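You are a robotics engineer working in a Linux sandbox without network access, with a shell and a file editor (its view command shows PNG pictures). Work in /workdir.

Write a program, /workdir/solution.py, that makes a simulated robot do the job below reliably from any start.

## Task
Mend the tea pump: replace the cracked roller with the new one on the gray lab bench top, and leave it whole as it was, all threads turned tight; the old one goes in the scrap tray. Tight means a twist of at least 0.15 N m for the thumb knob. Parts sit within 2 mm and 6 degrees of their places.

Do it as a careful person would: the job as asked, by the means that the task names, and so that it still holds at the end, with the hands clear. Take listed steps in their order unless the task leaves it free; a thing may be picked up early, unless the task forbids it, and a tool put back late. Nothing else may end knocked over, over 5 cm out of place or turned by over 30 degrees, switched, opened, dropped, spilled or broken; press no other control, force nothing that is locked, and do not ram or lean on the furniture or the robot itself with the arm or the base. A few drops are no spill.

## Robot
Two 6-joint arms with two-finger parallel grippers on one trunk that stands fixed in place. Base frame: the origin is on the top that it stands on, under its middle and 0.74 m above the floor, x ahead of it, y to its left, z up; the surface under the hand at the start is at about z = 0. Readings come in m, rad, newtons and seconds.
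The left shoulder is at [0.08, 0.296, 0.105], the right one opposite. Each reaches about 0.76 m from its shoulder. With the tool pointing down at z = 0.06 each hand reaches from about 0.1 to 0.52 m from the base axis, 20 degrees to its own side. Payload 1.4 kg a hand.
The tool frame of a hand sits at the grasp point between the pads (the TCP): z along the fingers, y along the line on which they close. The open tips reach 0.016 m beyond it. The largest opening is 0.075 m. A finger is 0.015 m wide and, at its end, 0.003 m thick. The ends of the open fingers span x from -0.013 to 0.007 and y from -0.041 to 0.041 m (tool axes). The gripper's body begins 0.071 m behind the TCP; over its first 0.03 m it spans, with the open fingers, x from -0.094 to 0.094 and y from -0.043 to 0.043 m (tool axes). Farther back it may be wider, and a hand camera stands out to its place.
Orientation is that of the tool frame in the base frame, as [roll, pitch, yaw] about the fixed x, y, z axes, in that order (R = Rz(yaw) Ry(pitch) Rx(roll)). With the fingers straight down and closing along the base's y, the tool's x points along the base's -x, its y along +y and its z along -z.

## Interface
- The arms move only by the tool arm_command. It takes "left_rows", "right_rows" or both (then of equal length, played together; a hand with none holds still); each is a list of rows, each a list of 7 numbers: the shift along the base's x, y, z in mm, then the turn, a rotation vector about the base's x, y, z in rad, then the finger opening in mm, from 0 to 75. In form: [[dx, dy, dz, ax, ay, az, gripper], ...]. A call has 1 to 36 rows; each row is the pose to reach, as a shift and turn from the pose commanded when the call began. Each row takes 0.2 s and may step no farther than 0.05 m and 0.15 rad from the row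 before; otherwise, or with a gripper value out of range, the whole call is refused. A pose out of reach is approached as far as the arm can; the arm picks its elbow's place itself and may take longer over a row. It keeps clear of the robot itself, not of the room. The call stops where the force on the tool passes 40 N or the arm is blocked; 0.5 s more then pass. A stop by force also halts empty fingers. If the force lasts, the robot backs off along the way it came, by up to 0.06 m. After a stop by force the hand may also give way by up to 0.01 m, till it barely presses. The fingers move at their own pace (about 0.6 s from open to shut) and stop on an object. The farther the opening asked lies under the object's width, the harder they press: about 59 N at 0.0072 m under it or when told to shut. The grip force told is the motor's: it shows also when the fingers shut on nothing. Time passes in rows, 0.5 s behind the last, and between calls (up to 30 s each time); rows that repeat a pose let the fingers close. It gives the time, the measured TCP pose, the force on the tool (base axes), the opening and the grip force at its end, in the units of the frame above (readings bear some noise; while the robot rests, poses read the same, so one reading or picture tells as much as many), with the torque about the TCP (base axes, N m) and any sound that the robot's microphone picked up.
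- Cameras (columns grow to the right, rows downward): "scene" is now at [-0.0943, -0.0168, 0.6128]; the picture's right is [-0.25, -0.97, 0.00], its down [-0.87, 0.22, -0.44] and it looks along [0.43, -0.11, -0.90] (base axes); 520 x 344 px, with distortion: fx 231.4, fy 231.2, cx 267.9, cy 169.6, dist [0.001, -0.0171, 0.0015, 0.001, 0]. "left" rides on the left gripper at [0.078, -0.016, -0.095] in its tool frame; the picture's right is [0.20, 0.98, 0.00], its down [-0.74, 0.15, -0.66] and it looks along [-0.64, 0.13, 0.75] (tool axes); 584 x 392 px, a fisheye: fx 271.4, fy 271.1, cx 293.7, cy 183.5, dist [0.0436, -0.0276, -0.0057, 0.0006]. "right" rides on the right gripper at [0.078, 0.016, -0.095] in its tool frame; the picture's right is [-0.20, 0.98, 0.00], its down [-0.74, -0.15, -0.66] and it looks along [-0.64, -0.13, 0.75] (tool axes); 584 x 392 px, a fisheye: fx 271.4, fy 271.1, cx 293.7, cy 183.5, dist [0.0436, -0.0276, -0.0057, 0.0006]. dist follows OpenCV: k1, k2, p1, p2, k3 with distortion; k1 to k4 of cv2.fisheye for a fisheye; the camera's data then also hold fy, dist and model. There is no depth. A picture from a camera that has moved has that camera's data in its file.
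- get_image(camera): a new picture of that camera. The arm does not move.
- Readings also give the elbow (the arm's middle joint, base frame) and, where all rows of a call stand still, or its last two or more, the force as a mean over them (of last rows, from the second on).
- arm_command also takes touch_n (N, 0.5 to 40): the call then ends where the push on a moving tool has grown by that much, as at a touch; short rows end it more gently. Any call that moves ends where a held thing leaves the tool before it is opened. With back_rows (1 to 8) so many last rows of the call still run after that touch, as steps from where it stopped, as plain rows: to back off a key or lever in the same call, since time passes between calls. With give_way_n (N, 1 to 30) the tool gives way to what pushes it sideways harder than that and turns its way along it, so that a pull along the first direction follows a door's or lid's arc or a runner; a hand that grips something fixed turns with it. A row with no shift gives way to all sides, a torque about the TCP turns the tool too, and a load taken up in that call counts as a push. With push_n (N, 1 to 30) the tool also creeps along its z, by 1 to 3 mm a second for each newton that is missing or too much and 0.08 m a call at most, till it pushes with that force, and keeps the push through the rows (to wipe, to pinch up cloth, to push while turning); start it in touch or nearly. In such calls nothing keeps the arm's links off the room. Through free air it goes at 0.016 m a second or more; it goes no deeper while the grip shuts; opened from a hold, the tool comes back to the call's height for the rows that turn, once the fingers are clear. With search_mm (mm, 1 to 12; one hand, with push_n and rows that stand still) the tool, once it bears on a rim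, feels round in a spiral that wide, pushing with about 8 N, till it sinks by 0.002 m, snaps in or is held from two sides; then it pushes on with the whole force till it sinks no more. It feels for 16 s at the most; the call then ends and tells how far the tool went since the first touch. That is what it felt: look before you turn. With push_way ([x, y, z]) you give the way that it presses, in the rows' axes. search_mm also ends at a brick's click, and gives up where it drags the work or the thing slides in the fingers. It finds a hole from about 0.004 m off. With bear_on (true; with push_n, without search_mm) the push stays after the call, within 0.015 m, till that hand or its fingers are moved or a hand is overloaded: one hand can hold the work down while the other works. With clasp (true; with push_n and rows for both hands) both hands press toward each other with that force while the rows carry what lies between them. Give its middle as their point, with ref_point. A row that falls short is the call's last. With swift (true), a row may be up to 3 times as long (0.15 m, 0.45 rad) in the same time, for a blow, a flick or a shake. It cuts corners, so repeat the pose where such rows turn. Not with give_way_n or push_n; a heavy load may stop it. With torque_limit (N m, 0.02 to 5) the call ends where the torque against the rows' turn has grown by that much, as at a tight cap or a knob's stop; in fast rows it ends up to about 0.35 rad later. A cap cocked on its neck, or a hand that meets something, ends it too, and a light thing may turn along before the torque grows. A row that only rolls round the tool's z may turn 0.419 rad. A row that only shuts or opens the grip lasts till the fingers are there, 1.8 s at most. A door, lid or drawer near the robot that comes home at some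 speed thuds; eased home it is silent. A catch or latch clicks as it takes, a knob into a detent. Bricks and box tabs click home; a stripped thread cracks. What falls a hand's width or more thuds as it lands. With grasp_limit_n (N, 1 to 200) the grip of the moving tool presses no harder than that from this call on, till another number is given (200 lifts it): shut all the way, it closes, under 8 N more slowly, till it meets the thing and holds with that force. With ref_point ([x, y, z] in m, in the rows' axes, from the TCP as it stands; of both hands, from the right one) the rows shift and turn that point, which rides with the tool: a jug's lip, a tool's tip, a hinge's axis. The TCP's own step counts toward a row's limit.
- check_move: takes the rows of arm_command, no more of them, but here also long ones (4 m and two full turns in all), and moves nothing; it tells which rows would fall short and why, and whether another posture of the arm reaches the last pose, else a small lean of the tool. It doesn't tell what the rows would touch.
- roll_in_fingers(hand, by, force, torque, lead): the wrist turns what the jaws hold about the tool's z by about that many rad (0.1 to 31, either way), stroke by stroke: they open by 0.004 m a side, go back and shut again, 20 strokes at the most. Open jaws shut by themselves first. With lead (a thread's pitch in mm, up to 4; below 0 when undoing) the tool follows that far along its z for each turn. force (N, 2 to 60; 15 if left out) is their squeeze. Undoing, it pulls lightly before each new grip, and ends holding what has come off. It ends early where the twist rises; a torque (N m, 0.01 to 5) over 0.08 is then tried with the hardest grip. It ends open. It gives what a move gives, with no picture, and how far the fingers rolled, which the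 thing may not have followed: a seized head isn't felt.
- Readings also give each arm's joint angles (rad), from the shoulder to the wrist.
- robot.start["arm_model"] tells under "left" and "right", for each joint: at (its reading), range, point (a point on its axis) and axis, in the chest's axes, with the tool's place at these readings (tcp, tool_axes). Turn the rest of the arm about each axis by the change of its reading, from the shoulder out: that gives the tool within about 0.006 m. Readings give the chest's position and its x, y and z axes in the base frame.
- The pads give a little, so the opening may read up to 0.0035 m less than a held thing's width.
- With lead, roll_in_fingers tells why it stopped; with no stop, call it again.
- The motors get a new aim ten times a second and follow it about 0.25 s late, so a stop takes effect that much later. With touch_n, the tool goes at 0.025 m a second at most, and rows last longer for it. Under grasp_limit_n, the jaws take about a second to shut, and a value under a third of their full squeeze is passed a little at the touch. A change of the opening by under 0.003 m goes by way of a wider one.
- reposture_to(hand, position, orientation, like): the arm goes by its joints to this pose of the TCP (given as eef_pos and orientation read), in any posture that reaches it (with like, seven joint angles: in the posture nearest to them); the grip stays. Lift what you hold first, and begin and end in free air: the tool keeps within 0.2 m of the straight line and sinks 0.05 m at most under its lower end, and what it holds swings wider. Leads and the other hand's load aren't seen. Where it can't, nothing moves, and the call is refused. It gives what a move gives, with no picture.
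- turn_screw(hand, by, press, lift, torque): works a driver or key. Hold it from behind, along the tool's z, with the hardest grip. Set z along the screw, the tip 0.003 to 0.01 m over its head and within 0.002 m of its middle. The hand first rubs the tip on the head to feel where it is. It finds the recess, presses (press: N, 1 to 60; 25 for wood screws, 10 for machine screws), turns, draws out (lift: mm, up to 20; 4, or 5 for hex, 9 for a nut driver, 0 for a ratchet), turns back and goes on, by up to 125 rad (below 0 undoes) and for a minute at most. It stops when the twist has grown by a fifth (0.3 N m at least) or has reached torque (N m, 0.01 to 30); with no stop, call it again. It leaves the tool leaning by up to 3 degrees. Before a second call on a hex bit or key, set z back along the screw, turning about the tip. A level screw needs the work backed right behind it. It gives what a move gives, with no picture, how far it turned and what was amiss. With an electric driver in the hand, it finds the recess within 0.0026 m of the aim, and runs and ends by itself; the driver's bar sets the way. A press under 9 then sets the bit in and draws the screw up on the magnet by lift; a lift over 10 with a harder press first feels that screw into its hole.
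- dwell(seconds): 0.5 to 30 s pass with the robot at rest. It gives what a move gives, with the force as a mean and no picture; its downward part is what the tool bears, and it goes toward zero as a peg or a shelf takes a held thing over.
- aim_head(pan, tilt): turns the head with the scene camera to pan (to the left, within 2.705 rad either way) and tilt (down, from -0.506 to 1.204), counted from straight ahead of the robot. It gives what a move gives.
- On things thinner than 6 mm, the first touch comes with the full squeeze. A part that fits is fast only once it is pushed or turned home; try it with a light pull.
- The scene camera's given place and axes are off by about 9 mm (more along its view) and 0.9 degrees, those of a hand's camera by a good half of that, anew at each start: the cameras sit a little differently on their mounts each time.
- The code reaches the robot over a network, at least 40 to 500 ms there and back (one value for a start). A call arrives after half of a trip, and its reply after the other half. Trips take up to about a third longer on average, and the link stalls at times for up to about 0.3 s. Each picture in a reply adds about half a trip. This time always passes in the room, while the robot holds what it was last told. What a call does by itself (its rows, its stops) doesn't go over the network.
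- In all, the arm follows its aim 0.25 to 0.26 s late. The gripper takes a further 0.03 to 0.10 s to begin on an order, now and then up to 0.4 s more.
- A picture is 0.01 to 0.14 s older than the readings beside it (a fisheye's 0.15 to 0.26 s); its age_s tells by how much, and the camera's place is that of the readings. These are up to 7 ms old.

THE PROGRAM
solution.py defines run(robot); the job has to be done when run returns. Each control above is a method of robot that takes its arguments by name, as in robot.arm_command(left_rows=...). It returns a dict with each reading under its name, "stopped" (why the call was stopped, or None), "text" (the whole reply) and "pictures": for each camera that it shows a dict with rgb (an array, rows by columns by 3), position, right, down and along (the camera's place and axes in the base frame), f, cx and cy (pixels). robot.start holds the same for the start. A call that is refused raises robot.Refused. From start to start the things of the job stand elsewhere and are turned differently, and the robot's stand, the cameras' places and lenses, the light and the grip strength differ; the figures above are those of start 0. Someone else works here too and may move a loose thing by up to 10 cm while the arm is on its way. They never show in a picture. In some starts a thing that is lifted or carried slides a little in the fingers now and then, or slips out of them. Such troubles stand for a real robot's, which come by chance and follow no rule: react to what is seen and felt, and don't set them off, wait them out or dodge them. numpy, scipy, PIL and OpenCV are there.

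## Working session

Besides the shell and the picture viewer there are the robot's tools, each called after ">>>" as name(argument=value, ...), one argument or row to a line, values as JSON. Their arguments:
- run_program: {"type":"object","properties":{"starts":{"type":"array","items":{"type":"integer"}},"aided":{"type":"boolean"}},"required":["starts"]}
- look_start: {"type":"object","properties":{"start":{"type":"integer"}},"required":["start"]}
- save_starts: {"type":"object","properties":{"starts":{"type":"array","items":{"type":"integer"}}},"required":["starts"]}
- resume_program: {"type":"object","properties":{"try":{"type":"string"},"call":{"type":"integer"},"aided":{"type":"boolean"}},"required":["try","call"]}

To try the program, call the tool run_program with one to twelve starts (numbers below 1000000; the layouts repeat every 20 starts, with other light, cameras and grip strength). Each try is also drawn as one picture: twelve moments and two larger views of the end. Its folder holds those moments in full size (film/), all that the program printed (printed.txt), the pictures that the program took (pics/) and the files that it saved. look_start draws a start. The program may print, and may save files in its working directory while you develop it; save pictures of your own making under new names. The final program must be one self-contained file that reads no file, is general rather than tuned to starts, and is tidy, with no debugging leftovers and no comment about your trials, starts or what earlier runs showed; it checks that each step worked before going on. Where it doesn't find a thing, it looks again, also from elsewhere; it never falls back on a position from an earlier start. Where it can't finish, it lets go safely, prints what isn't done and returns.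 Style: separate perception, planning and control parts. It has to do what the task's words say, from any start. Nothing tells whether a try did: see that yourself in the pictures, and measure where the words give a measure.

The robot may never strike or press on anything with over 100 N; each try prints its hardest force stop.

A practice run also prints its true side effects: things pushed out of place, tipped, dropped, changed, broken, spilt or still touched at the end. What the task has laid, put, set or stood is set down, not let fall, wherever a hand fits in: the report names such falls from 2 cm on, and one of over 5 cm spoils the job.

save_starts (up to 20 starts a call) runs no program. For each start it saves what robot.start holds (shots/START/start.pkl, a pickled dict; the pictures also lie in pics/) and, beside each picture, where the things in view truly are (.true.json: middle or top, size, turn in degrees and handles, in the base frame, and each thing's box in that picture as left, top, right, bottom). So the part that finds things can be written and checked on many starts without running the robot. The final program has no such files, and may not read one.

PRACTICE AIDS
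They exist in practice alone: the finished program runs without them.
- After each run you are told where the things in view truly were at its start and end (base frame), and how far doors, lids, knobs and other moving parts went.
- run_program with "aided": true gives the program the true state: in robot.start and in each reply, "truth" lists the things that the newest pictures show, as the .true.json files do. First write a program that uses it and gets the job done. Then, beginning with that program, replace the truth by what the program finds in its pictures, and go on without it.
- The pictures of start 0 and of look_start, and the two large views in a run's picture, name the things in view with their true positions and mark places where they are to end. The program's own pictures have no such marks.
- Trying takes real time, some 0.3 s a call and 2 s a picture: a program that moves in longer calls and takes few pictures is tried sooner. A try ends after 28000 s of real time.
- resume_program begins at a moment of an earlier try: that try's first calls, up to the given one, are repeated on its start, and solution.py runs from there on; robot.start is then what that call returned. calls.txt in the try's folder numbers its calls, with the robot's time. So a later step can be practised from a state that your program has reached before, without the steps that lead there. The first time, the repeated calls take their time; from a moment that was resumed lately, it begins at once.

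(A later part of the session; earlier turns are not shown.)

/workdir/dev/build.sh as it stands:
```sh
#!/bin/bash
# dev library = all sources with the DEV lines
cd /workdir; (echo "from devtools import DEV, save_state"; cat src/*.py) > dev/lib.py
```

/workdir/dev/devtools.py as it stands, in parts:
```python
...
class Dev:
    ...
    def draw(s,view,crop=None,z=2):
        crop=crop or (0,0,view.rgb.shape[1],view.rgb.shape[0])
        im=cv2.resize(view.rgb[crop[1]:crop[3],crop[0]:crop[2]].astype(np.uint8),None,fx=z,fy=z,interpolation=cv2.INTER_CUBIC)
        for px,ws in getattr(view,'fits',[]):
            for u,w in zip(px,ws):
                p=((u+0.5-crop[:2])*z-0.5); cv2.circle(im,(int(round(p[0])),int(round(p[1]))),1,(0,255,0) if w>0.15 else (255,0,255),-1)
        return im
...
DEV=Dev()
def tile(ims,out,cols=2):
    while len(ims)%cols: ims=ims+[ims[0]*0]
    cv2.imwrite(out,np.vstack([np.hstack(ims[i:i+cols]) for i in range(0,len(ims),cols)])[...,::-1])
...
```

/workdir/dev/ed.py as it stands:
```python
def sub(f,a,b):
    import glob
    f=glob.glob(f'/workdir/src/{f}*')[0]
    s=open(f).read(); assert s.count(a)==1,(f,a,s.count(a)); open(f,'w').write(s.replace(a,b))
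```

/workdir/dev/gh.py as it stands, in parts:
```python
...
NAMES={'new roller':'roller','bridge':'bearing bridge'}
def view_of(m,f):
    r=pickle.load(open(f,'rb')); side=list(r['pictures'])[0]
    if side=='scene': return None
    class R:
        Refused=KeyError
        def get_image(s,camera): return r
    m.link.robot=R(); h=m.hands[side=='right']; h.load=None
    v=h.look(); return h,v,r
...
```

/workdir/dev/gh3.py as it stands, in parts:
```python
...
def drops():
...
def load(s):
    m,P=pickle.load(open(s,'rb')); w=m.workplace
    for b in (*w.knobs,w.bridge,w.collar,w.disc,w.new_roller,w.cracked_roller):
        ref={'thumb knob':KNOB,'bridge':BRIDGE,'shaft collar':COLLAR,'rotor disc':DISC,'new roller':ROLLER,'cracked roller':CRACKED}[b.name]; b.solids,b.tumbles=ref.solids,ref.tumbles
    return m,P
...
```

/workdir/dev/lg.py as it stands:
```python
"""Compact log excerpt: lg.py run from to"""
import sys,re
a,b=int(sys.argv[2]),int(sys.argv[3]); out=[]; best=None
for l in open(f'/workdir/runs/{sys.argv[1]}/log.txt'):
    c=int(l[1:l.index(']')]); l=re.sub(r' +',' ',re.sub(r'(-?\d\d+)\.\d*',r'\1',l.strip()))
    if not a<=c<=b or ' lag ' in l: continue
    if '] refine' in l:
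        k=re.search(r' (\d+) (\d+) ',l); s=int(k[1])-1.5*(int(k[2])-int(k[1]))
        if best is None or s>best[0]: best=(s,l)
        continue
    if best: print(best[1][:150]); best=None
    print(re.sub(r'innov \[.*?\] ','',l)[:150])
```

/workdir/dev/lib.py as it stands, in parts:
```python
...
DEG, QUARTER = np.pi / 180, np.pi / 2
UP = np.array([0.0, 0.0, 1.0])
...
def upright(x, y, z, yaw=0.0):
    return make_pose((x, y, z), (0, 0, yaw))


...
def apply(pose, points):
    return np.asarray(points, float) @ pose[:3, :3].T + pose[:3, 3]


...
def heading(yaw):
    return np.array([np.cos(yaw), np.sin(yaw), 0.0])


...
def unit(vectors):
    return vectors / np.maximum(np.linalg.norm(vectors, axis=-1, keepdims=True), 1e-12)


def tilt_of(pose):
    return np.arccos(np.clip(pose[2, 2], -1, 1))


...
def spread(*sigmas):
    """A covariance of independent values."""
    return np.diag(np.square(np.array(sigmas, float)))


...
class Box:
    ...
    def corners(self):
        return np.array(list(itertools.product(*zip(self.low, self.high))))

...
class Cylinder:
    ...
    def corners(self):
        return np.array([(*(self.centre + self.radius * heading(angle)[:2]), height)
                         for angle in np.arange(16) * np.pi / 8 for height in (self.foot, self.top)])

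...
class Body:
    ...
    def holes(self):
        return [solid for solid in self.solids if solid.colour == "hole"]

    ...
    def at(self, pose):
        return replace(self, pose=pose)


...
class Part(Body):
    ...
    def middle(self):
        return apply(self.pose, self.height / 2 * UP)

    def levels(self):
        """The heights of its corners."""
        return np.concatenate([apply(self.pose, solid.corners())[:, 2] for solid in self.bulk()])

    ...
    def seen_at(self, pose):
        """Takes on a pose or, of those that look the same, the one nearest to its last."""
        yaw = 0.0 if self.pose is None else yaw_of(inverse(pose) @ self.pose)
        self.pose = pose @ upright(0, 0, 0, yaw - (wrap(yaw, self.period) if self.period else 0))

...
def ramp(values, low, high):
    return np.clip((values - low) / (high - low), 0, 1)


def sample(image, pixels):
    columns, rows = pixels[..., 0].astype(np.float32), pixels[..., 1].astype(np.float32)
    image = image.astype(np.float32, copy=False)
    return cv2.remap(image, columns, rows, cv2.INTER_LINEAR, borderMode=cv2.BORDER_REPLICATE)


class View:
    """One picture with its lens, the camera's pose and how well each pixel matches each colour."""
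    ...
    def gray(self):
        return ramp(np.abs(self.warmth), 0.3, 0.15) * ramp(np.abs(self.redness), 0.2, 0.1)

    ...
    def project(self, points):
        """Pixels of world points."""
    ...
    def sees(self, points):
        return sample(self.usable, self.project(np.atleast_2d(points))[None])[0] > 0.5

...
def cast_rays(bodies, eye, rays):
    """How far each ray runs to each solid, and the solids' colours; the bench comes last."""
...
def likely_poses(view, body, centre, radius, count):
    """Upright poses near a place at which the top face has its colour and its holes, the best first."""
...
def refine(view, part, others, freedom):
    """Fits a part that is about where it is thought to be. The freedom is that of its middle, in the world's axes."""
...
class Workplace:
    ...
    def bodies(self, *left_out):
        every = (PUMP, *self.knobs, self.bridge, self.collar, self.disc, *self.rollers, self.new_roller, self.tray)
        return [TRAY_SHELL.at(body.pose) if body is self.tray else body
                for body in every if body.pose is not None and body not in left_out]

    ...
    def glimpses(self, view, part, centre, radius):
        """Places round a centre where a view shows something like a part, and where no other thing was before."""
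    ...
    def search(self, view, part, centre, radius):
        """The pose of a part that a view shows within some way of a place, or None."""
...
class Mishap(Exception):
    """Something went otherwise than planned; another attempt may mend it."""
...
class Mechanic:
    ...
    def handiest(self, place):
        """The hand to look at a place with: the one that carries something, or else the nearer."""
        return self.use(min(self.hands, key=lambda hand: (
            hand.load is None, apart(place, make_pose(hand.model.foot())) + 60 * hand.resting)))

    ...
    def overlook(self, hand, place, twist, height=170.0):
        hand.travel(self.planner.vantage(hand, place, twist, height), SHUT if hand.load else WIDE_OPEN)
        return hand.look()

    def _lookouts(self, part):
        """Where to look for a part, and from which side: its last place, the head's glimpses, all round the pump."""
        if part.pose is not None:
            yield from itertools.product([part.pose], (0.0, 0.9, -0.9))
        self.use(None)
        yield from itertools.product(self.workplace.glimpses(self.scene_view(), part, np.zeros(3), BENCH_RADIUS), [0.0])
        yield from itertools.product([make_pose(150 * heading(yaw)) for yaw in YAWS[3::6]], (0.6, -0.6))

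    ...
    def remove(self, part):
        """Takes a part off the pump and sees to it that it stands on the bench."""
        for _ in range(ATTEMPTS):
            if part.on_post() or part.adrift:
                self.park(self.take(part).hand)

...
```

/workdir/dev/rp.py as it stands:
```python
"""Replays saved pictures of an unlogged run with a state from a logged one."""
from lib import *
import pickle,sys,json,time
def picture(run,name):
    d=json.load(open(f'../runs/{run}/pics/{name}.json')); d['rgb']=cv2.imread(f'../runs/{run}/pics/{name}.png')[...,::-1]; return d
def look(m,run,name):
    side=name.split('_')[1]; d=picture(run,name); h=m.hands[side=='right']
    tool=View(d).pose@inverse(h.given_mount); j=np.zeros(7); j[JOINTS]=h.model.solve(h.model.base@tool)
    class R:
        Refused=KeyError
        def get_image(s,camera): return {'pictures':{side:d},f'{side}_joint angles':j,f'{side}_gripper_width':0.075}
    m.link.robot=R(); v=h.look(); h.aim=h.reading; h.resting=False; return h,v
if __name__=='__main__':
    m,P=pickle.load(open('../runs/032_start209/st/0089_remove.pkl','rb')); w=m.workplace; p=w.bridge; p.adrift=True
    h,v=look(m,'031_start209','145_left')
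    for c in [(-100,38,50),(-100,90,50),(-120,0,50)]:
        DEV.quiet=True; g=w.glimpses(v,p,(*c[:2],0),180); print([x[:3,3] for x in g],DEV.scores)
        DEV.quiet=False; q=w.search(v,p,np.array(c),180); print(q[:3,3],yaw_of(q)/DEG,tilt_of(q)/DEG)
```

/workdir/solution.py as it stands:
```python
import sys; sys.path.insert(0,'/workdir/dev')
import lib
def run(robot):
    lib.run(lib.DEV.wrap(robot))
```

```bash
cd /workdir/dev; python - <<'E'
from ed import sub
sub('35','''def resting_poses(view''','''def colour_share(view, match, points, others):
    """How well those of some points that are in sight match a colour; 0 if too few are in sight."""
    eye = view.pose[:3, 3]
    hits, _ = cast_rays(others, eye, unit(points - eye))
    points = points[view.sees(points) & (hits.min(0) > np.linalg.norm(points - eye, axis=1))]
    return sample(match, view.project(points)[None]).mean() if len(points) >= 8 else 0.0


def credible(view, part, fit, others):
    """Whether a fit is more than chance edges: it is above the bench, has the part's colour and shows its holes."""
    face, part = part.solids[0], part.at(fit.pose)
    if part.levels().min() < -3.5 or (fit.holes < 0.3 and not part.tumbles):
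        return False
    spokes = apply(part.pose, face.corners()) - part.middle()
    points = np.vstack([part.middle() + share * spokes for share in (0.2, 0.4, 0.6, 0.8)])
    match = view.gray() if face.colour in GRAYS else view.match(face.colour)
    return colour_share(view, match, points, others) > 0.75


def convincing(fit, part):
    """A part that may lie anyhow takes more evidence than one that stands on the bench."""
    return fit is not None and (fit.evidence > CLEAR_EVIDENCE or not part.adrift)


def likeliest(fits):
    return max((fit for fit in fits if fit is not None), key=lambda fit: fit.evidence, default=None)


def resting_poses(view''')
sub('35','''ON_POST = spread(0.4, 0.4, 2, DEG, DEG, 2 * DEG)
''','''ON_POST = spread(0.4, 0.4, 2, DEG, DEG, 2 * DEG)
FAINT_EVIDENCE, CLEAR_EVIDENCE = 10, 35
''')
sub('35','''    """How much of what is in sight of a roller's top is brown; None if too little is in sight."""
    points = apply(roller.pose, [6 * heading(angle) + roller.height * UP for angle in np.arange(24) * 15 * DEG])
    eye = view.pose[:3, 3]
    hits, _ = cast_rays(others, eye, unit(points - eye))
    points = points[view.sees(points) & (hits.min(0) > np.linalg.norm(points - eye, axis=1))]
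    return sample(view.match("wood"), view.project(points)[None]).mean() if len(points) >= 8 else None
''','''    """How much of what is in sight of a roller's top is brown."""
    points = apply(roller.pose, [6 * heading(angle) + roller.height * UP for angle in np.arange(24) * 15 * DEG])
    return colour_share(view, view.match("wood"), points, others)
''')
sub('70','''if share is not None and share > 0.5]''','''if share > 0.5]''')
sub('30','''        if colour in ("white", "metal"):''','''        if colour in GRAYS:''')
sub('30','''PROFILE_STEP = 0.5
''','''GRAYS = ("white", "metal")
PROFILE_STEP = 0.5
''')
sub('35','''        """The pose of a part that a view shows within some way of a place, or None."""''','''        """The best fit of a part that a view shows within some way of a place, or None."""''')
sub('35','''        best = max(fits, key=lambda fit: fit.evidence, default=None)
        return best.pose if best and best.evidence > 10 else None
''','''        return likeliest(fit for fit in fits if fit.evidence > FAINT_EVIDENCE
                         and (not part.adrift or credible(view, part, fit, others)))
''')
sub('35','''        return fit.pose if elsewhere is None and fit.support > 0.45 else elsewhere
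''','''        if convincing(elsewhere, part):
            fit = likeliest((fit, elsewhere))
        return fit.pose if fit.support > 0.45 else None
''')
sub('70','''        for place, twist in self._lookouts(part):
            with contextlib.suppress(OutOfReach):
                pose = self.workplace.search(self.overlook(self.handiest(place), place, twist), part, place[:3, 3], 180)
                if pose is not None:
                    return part.seen_at(pose)
        raise Mishap(f"the {part.name} is not in sight")
''','''        """Looks round till a part is seen clearly; failing that, goes by the best sighting."""
        best = None
        for place, twist in self._lookouts(part):
            with contextlib.suppress(OutOfReach):
                view = self.overlook(self.handiest(place), place, twist)
                best = likeliest((best, self.workplace.search(view, part, place[:3, 3], 180)))
            if convincing(best, part):
                break
        if best is None:
            raise Mishap(f"the {part.name} is not in sight")
        part.seen_at(best.pose)
''')
E
bash build.sh
cat > gh6.py <<'E'
from gh3 import *
k=int(sys.argv[1])
for s,f,name in drops()[k::2]:
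    m,P=load(s); w=m.workplace; x=view_of(m,f)
    if not x: continue
    h,v,r=x; t=time.time()
    p=[b for b in (*w.knobs,w.bridge,w.collar,w.disc,w.new_roller,w.cracked_roller) if b.name==name and b.adrift][0]
    F=w.search(v,p,p.pose[:3,3],180)
    if F is None: print(f[8:],name,None); continue
    q=p.at(F.pose); d,tt=min([(np.linalg.norm(np.array(t['centre'])*1000-P-q.middle()),t['tilt']) for t in r['truth'] if t['name']==NAMES.get(p.name,p.name) and 'centre' in t]+[(999,0)])
    print(f[8:-4].replace('raw/',''),name[:8],f'd {d:.0f} ev {F.evidence:.0f} tilt {tilt_of(F.pose)/DEG:.0f}/{tt} z {q.middle()[2]:.0f}',flush=True)
E
(OMP_NUM_THREADS=1 python gh6.py 0 > /tmp/gd0.txt 2>&1 &) ; OMP_NUM_THREADS=1 timeout 560 python gh6.py 1 > /tmp/gd1.txt; sleep 30; paste /tmp/gd0.txt /tmp/gd1.txt
```

```text
020_start11/0113 bridge d 1 ev 28 tilt 0/0 z 112	020_start11/0191 cracked  d 0 ev 28 tilt 90/90 z 9
020_start11/0385 thumb kn d 0 ev 66 tilt 0/0 z 7	020_start14/0129 shaft co d 1 ev 65 tilt 0/0 z 5
020_start14/0213 new roll d 0 ev 48 tilt 0/0 z 12	020_start14/0287 rotor di d 2 ev 62 tilt 0/0 z 2
020_start17/0060 thumb kn d 1 ev 52 tilt 0/0 z 127	020_start17/0114 thumb kn d 0 ev 66 tilt 0/0 z 7
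020_start17/0157 bridge d 1 ev 96 tilt 0/0 z 3	020_start17/0189 shaft co d 1 ev 47 tilt 0/2 z 102
020_start17/0299 rotor di d 1 ev 126 tilt 1/0 z 94	020_start2/0096 thumb kn d 2 ev 40 tilt 0/0 z 7
020_start2/0156 shaft co d 0 ev 65 tilt 0/0 z 5	020_start4/0195 cracked  d 1 ev 72 tilt 0/0 z 15
020_start4/0245 rotor di d 1 ev 114 tilt 0/0 z 93	020_start8/0117 bridge d 2 ev 82 tilt 0/0 z 3
020_start8/raw/0150.pkl shaft collar None	020_start9/0125 shaft co d 1 ev 65 tilt 0/0 z 5
020_start9/0229 rotor di d 1 ev 80 tilt 0/0 z 3	024_start106/raw/0283.pkl bridge None
025_start112/0056 thumb kn d 0 ev 66 tilt 0/0 z 7	025_start113/0056 thumb kn d 0 ev 68 tilt 0/0 z 7
025_start113/0104 thumb kn d 1 ev 53 tilt 0/0 z 67	025_start114/0059 thumb kn d 0 ev 68 tilt 0/0 z 7
025_start114/0123 bridge d 1 ev 82 tilt 0/0 z 3	025_start114/0159 shaft co d 1 ev 58 tilt 0/0 z 5
025_start114/0200 rotor di d 2 ev 90 tilt 2/0 z 2	025_start115/0057 thumb kn d 1 ev 63 tilt 0/0 z 7
025_start115/raw/0129.pkl bridge None	025_start115/0197 rotor di d 2 ev 94 tilt 0/0 z 2
025_start115/0260 new roll d 1 ev 40 tilt 0/0 z 12	025_start116/raw/0054.pkl thumb knob None
025_start117/0148 rotor di d 2 ev 95 tilt 3/0 z 3	025_start117/0269 shaft co d 0 ev 40 tilt 0/0 z 5
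025_start117/0328 bridge d 1 ev 86 tilt 0/0 z 5	025_start118/raw/0283.pkl bridge None
025_start118/0368 thumb kn d 1 ev 58 tilt 0/0 z 7	025_start119/0105 bridge d 0 ev 102 tilt 0/0 z 112
025_start119/0322 thumb kn d 1 ev 52 tilt 180/180 z 122	025_start122/0093 thumb kn d 1 ev 68 tilt 0/0 z 7
025_start122/raw/0152.pkl shaft collar None	025_start122/0194 rotor di d 2 ev 87 tilt 2/0 z 2
025_start122/0267 new roll d 131 ev 15 tilt 90/0 z 8	025_start122/0494 thumb kn d 1 ev 68 tilt 0/0 z 7
025_start127/raw/0109.pkl bridge None	025_start127/0180 rotor di d 1 ev 100 tilt 40/40 z 87
025_start131/0057 thumb kn d 1 ev 68 tilt 0/0 z 7	025_start131/0244 rotor di d 1 ev 83 tilt 46/46 z 83
```

```bash
cd /workdir/dev; cat > gh7.py <<'E'
from gh3 import *
ims=[]
for s,f,name in drops():
    if not any(k in f.replace('raw/','') for k in sys.argv[1:]): continue
    m,P=load(s); w=m.workplace; h,v,r=view_of(m,f)
    p=[b for b in (*w.knobs,w.bridge,w.collar,w.disc,w.new_roller,w.cracked_roller) if b.name==name and b.adrift][0]
    T=[(np.array(t['centre'])*1000-P,t['yaw'],t['tilt']) for t in r['truth'] if t['name']==NAMES.get(p.name,p.name) and 'centre' in t]
    print(f[8:],p.pose[:3,3],T,h.anchored)
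    if T and name=='bridge':
        c,y,_=T[0]; q=upright(c[0],c[1],c[2]-4,(y+90)*DEG); F=refine(v,p.at(q),w.bodies(p),FLAT); print('   ',F.matched,F.traced,F.holes,credible(v,p,F,w.bodies(p)),[g[:2,3] for g in w.glimpses(v,p,(*p.pose[:2,3],0),180)])
    ims.append(DEV.draw(v,z=1))
tile(ims,'/tmp/a.png',2)
E
python gh7.py 106/0283 115/0129 118/0283 127/0109 11/0113 122/0267
```

```text
020_start11/raw/0113.pkl [ -0.02  -0.07 144.19] [(array([  0.,  -1., 112.]), -90.0, 0)] True
    85 122 0.8928571428571429 True [array([143.98, -84.07]), array([143.98, -60.07]), array([139.98,  29.93]), array([141.98, -40.07]), array([151.98,  47.93])]
024_start106/raw/0283.pkl [-87.26  89.09 142.09] [(array([-168.,  138.,    4.]), -110.0, 180)] False
    0 0 0.0 False [array([-53.26, -78.91]), array([72.74, 17.09]), array([-63.26, -60.91]), array([56.74, 29.09]), array([-33.26, -78.91])]
025_start115/raw/0129.pkl [ -6.16   6.79 142.22] [(array([-135.,   28.,    4.]), -126.0, 0)] True
    0 0 0.0 False [array([-12.16, -31.21]), array([169.84, -23.21]), array([  13.84, -115.21]), array([167.84,  24.79]), array([  33.84, -115.21])]
025_start118/raw/0283.pkl [ -1.16   0.65 142.5 ] [(array([-152.,   -9.,    4.]), -69.0, 0)] True
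    0 0 0.0 False [array([-11.16,  34.65]), array([ 30.84, -35.35]), array([ 42.84, 154.65]), array([ 28.84, 138.65]), array([50.84, -7.35])]
025_start122/raw/0267.pkl [-18.22   1.91  90.93] [(array([-158.,   11.,    9.]), -130.0, 90), (array([  9., -17.,  77.]), -90.0, 0), (array([ 9., 16., 77.]), -90.0, 0)] True
025_start127/raw/0109.pkl [-78.71 144.64  73.42] [(array([-76., 145.,   4.]), -121.0, 0)] True
    95 105 0.5833333333333334 True [array([-124.71,  318.64]), array([75.29, 54.64]), array([55.29, 56.64]), array([-140.71,  306.64]), array([35.29, 58.64])]Traceback (most recent call last):
  File "/workdir/dev/gh7.py", line 12, in <module>
    tile(ims,'/tmp/a.png',2)
    ^^^^
NameError: name 'tile' is not defined. Did you mean: 'time'?
```

View /tmp/a.png

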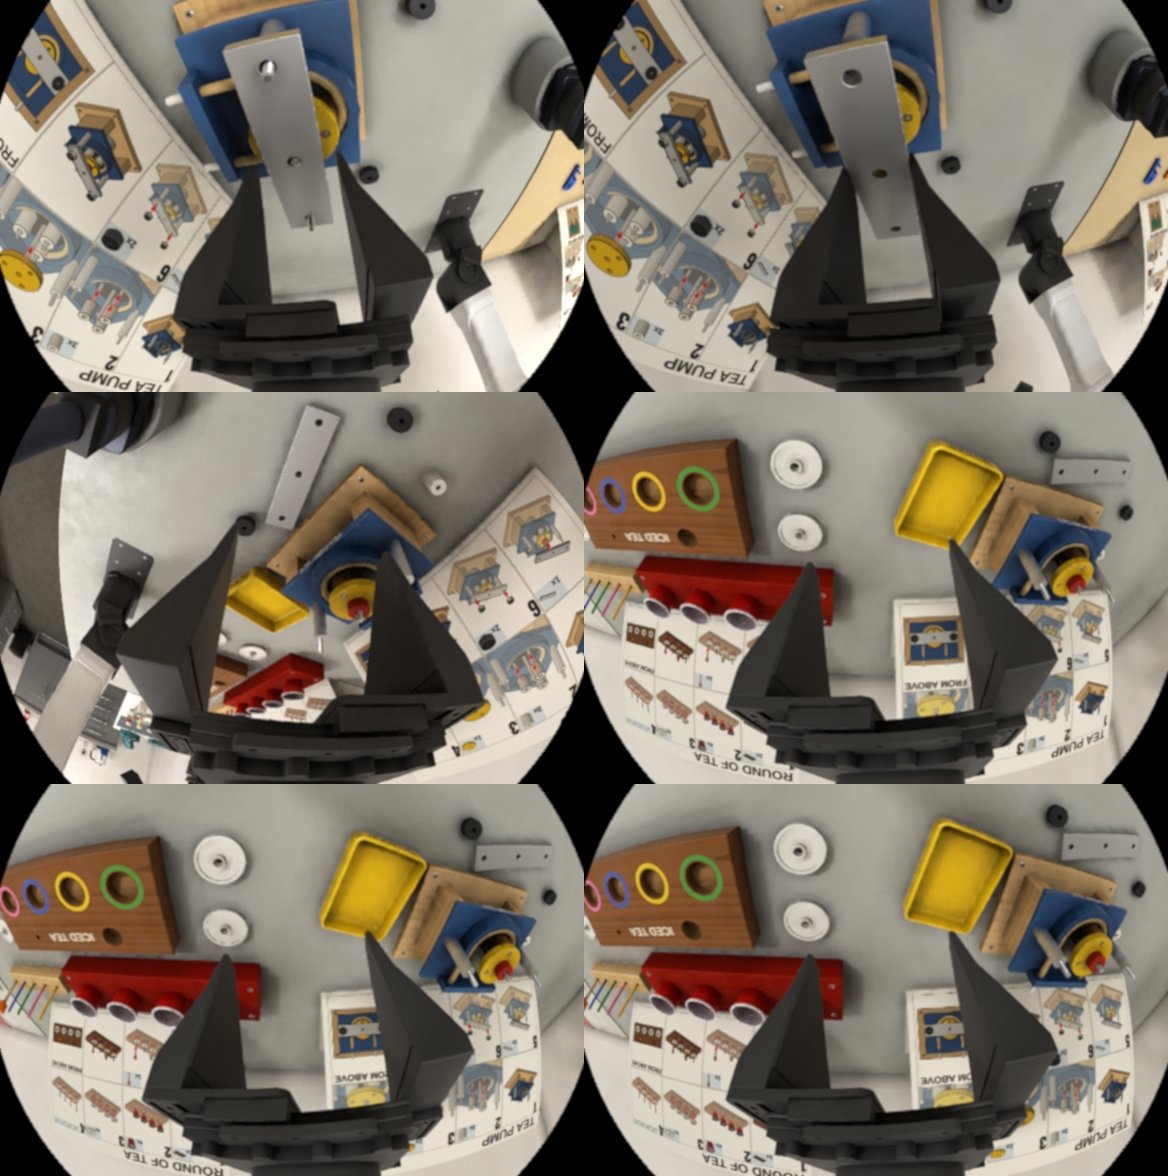

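```bash
cd /workdir/dev; python - <<'E'
from gh3 import *
from devtools import tile
s,f,name=[d for d in drops() if '127/raw/0109' in d[1]][0]
m,P=load(s); w=m.workplace; h,v,r=view_of(m,f); p=w.bridge
g=likely_poses(v,p,(-78,144,0),180,12); print([x[:2,3].round() for x in g],np.round(DEV.scores,2))
tile([v.rgb.astype(np.uint8),np.dstack([v.match('metal')*255]*3).astype(np.uint8)],'/tmp/a.png',2)
E
python lg.py 025_start127 105 120
```

```text
[array([-130.,  316.]), array([76., 54.]), array([56., 56.]), array([-140.,  298.]), array([36., 58.]), array([-114.,  304.]), array([-94., 302.]), array([34., 78.]), array([-24., 214.]), array([36., 38.]), array([54., 76.]), array([-20., 112.])] [0.28 0.26 0.24 0.2  0.2  0.19 0.19 0.17 0.17 0.16 0.15 0.15]
[105] MISHAP the bridge left the fingers
[109] look right 111 129 at [-80 144 169 ]
[109] refine bridge 50 76 0.46 [25 51 61] 90 8.28 TRUE [-76 145 4.] -121 0
[109] plan bridge ('right', 90, 16, (50, 0)) 16
[111] look right 71 72 at [ 67 55 141]
[111] refine bridge 52 93 0.26 [123 -19 10] 174 8.05 TRUE [-76 145 4.] -121 0
[111] MISHAP the bridge is not where it was
[115] look right 77 83 at [ 26 52 169]
[115] refine bridge 56 134 0.14 [168 -6.23 8.28] 171 7.88 TRUE [-76 145 4.] -121 0
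[117] look right 46 53 at [ 24 51 171]
[117] refine bridge 101 114 0.62 [-75 145 3.41] 149 0.05 TRUE [-76 145 4.] -121 0
[118] TEXT check_move left hand would fall short: row 7, 8, 9 (row 7: the arm would meet the other arm; short by 0.018 m and 0.122 rad; another postur
[119] TEXT check_move every row is in reach
[119] plan bridge ('right', 90, 8, (0, 0)) 5.61
```

View /tmp/a.png

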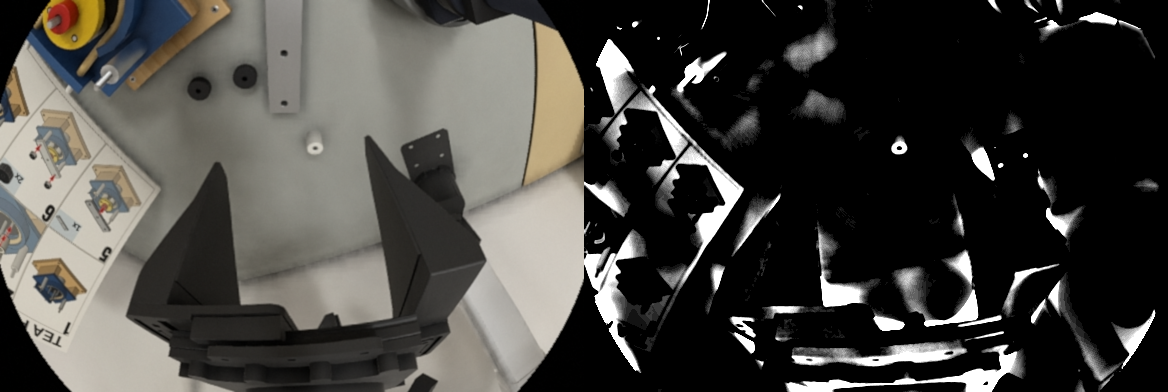

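```bash
cd /workdir/dev; python - <<'E'
from gh3 import *
from devtools import tile
ims=[]
C=[(s,f) for s,f,n in drops() if n=='bridge']
for run in sorted(glob.glob('../runs/024*')):
    s=sorted(glob.glob(run+'/st/*remove.pkl'))[2]; C.append((s,f'{run}/raw/{os.path.basename(s)[:4]}.pkl'))
for s,f in C:
    m,P=load(s); w=m.workplace; h,v,r=view_of(m,f); p=w.bridge
    T=[(np.array(t['centre'])*1000-P,t['yaw']) for t in r['truth'] if t['name']=='bearing bridge']
    if not T: continue
    c,y=T[0]; q=upright(*c,(y+90)*DEG)
    a=apply(q,[(x,yy,4) for x in (-8,0,8) for yy in (-40,-30,-20,20,30,40)]); b=apply(q,[(x,yy,-4) for x in (-28,28) for yy in (-40,-30,-20,20,30,40)])
    a,b=a[v.sees(a)],b[v.sees(b)]
    if len(a)<4 or len(b)<4 or c[2]>20: continue
    vio=cv2.GaussianBlur((v.redness-v.warmth/2).astype(np.float32),(0,0),1.5); g=lambda im,x:sample(im,v.project(x)[None])[0]
    print(f[8:],'vio %.3f+-%.3f bench %.3f+-%.3f'%(np.median(g(vio,a)),g(vio,a).std(),np.median(g(vio,b)),g(vio,b).std()),'warm %.3f light %.2f'%(np.median(g(v.warmth,a))-np.median(g(v.warmth,b)),np.median(g(v.light,a))-np.median(g(v.light,b))))
    ims.append(cv2.resize(np.dstack([ramp(vio,0.012,0.03)*v.gray()*255]*3).astype(np.uint8),None,fx=.5,fy=.5))
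tile(ims[:16],'/tmp/a.png',4)
E
```

```text
020_start17/raw/0157.pkl vio 0.019+-0.003 bench -0.004+-0.003 warm -0.004 light 0.07
020_start8/raw/0117.pkl vio 0.018+-0.001 bench -0.000+-0.010 warm -0.013 light 0.07
025_start114/raw/0123.pkl vio 0.019+-0.004 bench -0.004+-0.003 warm -0.027 light 0.28
025_start117/raw/0328.pkl vio 0.018+-0.001 bench -0.001+-0.003 warm -0.004 light 0.08
025_start127/raw/0109.pkl vio 0.013+-0.002 bench -0.004+-0.004 warm 0.001 light -0.03
024_start100/raw/0112.pkl vio 0.017+-0.005 bench -0.007+-0.003 warm 0.008 light 0.01
024_start101/raw/0107.pkl vio 0.013+-0.002 bench -0.004+-0.002 warm 0.003 light -0.14
024_start102/raw/0113.pkl vio 0.015+-0.004 bench -0.003+-0.002 warm 0.008 light -0.07
024_start103/raw/0125.pkl vio 0.016+-0.003 bench -0.003+-0.002 warm -0.014 light 0.00
024_start104/raw/0108.pkl vio 0.017+-0.001 bench -0.004+-0.003 warm -0.012 light 0.02
024_start105/raw/0112.pkl vio 0.014+-0.002 bench -0.003+-0.002 warm 0.006 light -0.07
024_start106/raw/0114.pkl vio 0.020+-0.001 bench -0.002+-0.005 warm -0.075 light 0.73
024_start107/raw/0110.pkl vio 0.016+-0.004 bench -0.002+-0.006 warm 0.007 light -0.15
024_start108/raw/0108.pkl vio 0.015+-0.004 bench -0.001+-0.005 warm -0.008 light -0.08
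024_start109/raw/0109.pkl vio 0.017+-0.003 bench -0.003+-0.002 warm -0.000 light -0.08
024_start110/raw/0108.pkl vio 0.004+-0.009 bench 0.001+-0.003 warm -0.164 light 0.66
024_start111/raw/0114.pkl vio 0.017+-0.004 bench -0.004+-0.004 warm 0.003 light -0.13
```

View /tmp/a.png

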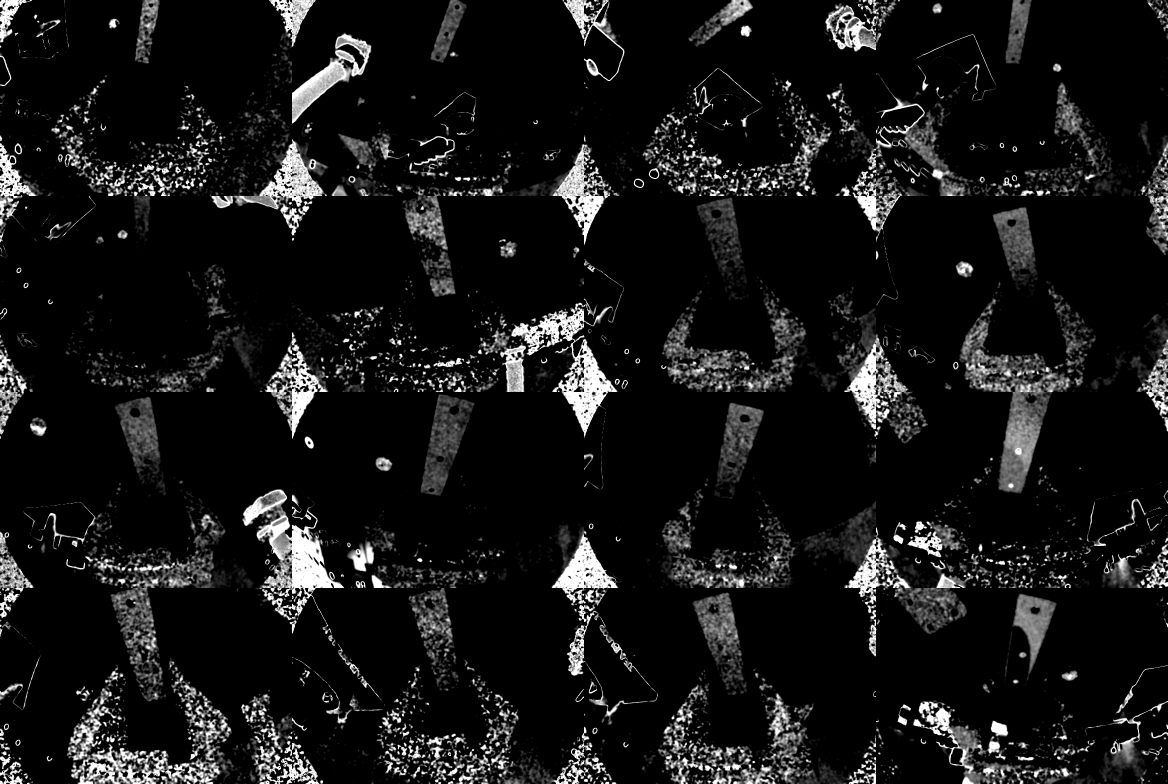

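```bash
cd /workdir/dev; python - <<'E'
from ed import sub
sub('30','''        if colour in GRAYS:
            levels = np.clip(80 * self.light + 180, 0, 255).astype(np.uint8)
            return ramp(levels - cv2.medianBlur(levels, 61).astype(np.float32), 3, 16) * self.gray()
''','''        if colour == "white":
            levels = np.clip(80 * self.light + 180, 0, 255).astype(np.uint8)
            return ramp(levels - cv2.medianBlur(levels, 61).astype(np.float32), 3, 16) * self.gray()
        if colour == "metal":  # a shade more violet than the bench, or white with glare
            violet = cv2.GaussianBlur(self.redness - self.warmth / 2, (0, 0), 1.5)
            return np.maximum(ramp(violet, 0.003, 0.012) * self.gray(), 0.5 * self.match("white"))
''')
sub('30','''GRAYS = ("white", "metal")
''','')
sub('35','''if face.colour in GRAYS else''','''if face.colour in ("white", "metal") else''')
E
bash build.sh; cat > gh8.py <<'E'
from gh3 import *
k=int(sys.argv[1]); C=[(s,f) for s,f,n in drops() if n=='bridge']
for run in sorted(glob.glob('../runs/024*')):
    st=sorted(glob.glob(run+'/st/*')); n=lambda f:int(os.path.basename(f)[:4]); s=[x for x in st if 'inspect' in x][0]
    a=[x for x in st if 'remove' in x][2]
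    C+=[(s,f) for f in sorted(glob.glob(run+'/raw/0*.pkl')) if n(a)<n(f)<n(a)+150][::7]
M=View.match
for s,f in C[k::2]:
    m,P=load(s); w=m.workplace; x=view_of(m,f)
    if not x: continue
    h,v,r=x; p=w.bridge
    T=[np.array(t['centre'])*1000-P for t in r['truth'] if t['name']=='bearing bridge']
    if not T or T[0][2]>20 or not v.sees(T[0])[0]: continue
    c=T[0]; out=[]
    for old in (1,0):
        View.match=(lambda s,c:M(s,'white' if c=='metal' else c)) if old else M
        g=w.glimpses(v,p,(c[0]+30,c[1]+30,0),150); i=[j for j,q in enumerate(g) if np.linalg.norm(q[:2,3]-c[:2])<9]
        out.append(i[0] if i else 9)
    print(*out,f[8:],flush=True)
E
(OMP_NUM_THREADS=1 python gh8.py 0 > /tmp/gd0.txt 2>&1 &) ; OMP_NUM_THREADS=1 timeout 560 python gh8.py 1 > /tmp/gd1.txt; sleep 20; cat /tmp/gd0.txt /tmp/gd1.txt | cut -c1-3 | sort | uniq -c;  cat /tmp/gd0.txt /tmp/gd1.txt | grep '^. 9'
```

```text
     22 0 0
      1 0 1
      2 0 2
      1 1 0
      2 1 2
      1 2 2
      6 9 0
      3 9 1
      3 9 2
      1 9 3
      7 9 9
9 9 024_start100/raw/0205.pkl
9 9 024_start106/raw/0179.pkl
9 9 024_start107/raw/0250.pkl
9 9 024_start108/raw/0225.pkl
9 9 024_start100/raw/0180.pkl
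9 9 024_start102/raw/0180.pkl
9 9 024_start102/raw/0234.pkl
```

```bash
cd /workdir/dev; cat driver_drop.py; sed -i 's/print(q\[:3,3\],yaw_of(q)\/DEG,tilt_of(q)\/DEG)/print(q.pose[:3,3],q.evidence)/; s/DEV.quiet=False; //' rp.py; python rp.py | cut -c1-100; cat sm.py
```

```text
import sys; sys.path.insert(0,'/workdir/dev')
import lib, numpy as np
from lib import DEV, Hand
SEED=1; RATE=0.016
def run(robot):
    rng=np.random.default_rng(SEED+int(abs(robot.start['left_eef_pos'][0]*1e4+robot.start['right_eef_pos'][1]*1e6))); send=Hand._send; dropped={}
    def _send(s,steps,**o):
        p=s.load
        if p and dropped.get(id(p),0)<1 and len(steps)>4 and not (p.on_post() and p.pose[2,3]<p.tips[0]):
            k=int(rng.geometric(RATE))
            if k<min(len(steps)-2,30) and steps[k-1][0][2,3]>55:
                rows=[s._row(*x) for x in steps]
                dropped[id(p)]=1; r=s.link.call('arm_command',**{s.side+'_rows':rows[:k]+[rows[k-1][:6]+[s.opening()+4.5]]*3+[rows[k-1][:6]+[0.]]*2})
                s.aim=s.reading=lib.told_pose(r,s.side); DEV.say('DROP',p.name,(s.pose()@s.hold)[:3,3]); steps=[(s.aim,0.)]
        return send(s,steps,**o)
    Hand._send=_send
    lib.run(DEV.wrap(robot))
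[0] look left 193 264 innov [ 0.62  0.59  0.01 -0.18 -0.04 -0.07] at [-111.3    64.78  170.72]
[array([-102.,   40.,    0.]), array([-96.,  20.,   0.]), array([-108.,   60.,    0.]), array([-66.,
[-100.71   37.92   -0.61] 90.0
[array([-102.,   40.,    0.]), array([-96.,  20.,   0.]), array([-108.,   60.,    0.]), array([-66.,
[-100.71   37.92   -0.61] 90.0
[array([-102.,   40.,    0.]), array([-96.,  20.,   0.]), array([-108.,   60.,    0.]), array([-66.,
[-100.71   37.92   -0.61] 90.0
"""Short summary of runs."""
import sys,glob,re,numpy as np
for d in sorted(glob.glob(f'/workdir/runs/{sys.argv[1]}*'),key=lambda s:int(s.split('start')[-1])):
    L=open(d+'/log.txt').read().split('\n')
    n=lambda k:sum(k in l for l in L)
    looks=[tuple(map(int,l.split()[3:5])) for l in L if '] look ' in l]
    holds=[tuple(map(int,l.split()[2:4])) for l in L if ']    hold ' in l]
    cpu=sum(float(l.split('cpu ')[1]) for l in L if ' cpu ' in l)
    tw=[l.split()[3] for l,k in zip(L,L[1:]) if 'tighten' in l and 'tighten' not in k]
    texts={re.sub(r'.*TEXT \w+ ','',l)[:60] for l in L if 'TEXT' in l}-{'heard: snap','every row is in reach'}
    print(d.split('/')[-1],'mishap',n('MISHAP'),'thread',n('] thread'),'spiral',n('spiral'),'unanch',sum(a<60 or a<=0.65*b for a,b in looks),'/',len(looks),'weakhold',sum(a<12 or a<=0.5*b for a,b in holds),'wider',n('wider'),'cpu',round(cpu),tw,texts or '')
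```

```bash
cd /workdir; sed -i 's/SEED=1; RATE=0.016/SEED=2; RATE=0.013/' dev/driver_drop.py; cp dev/driver_drop.py solution.py
```

```text
(no output)
```

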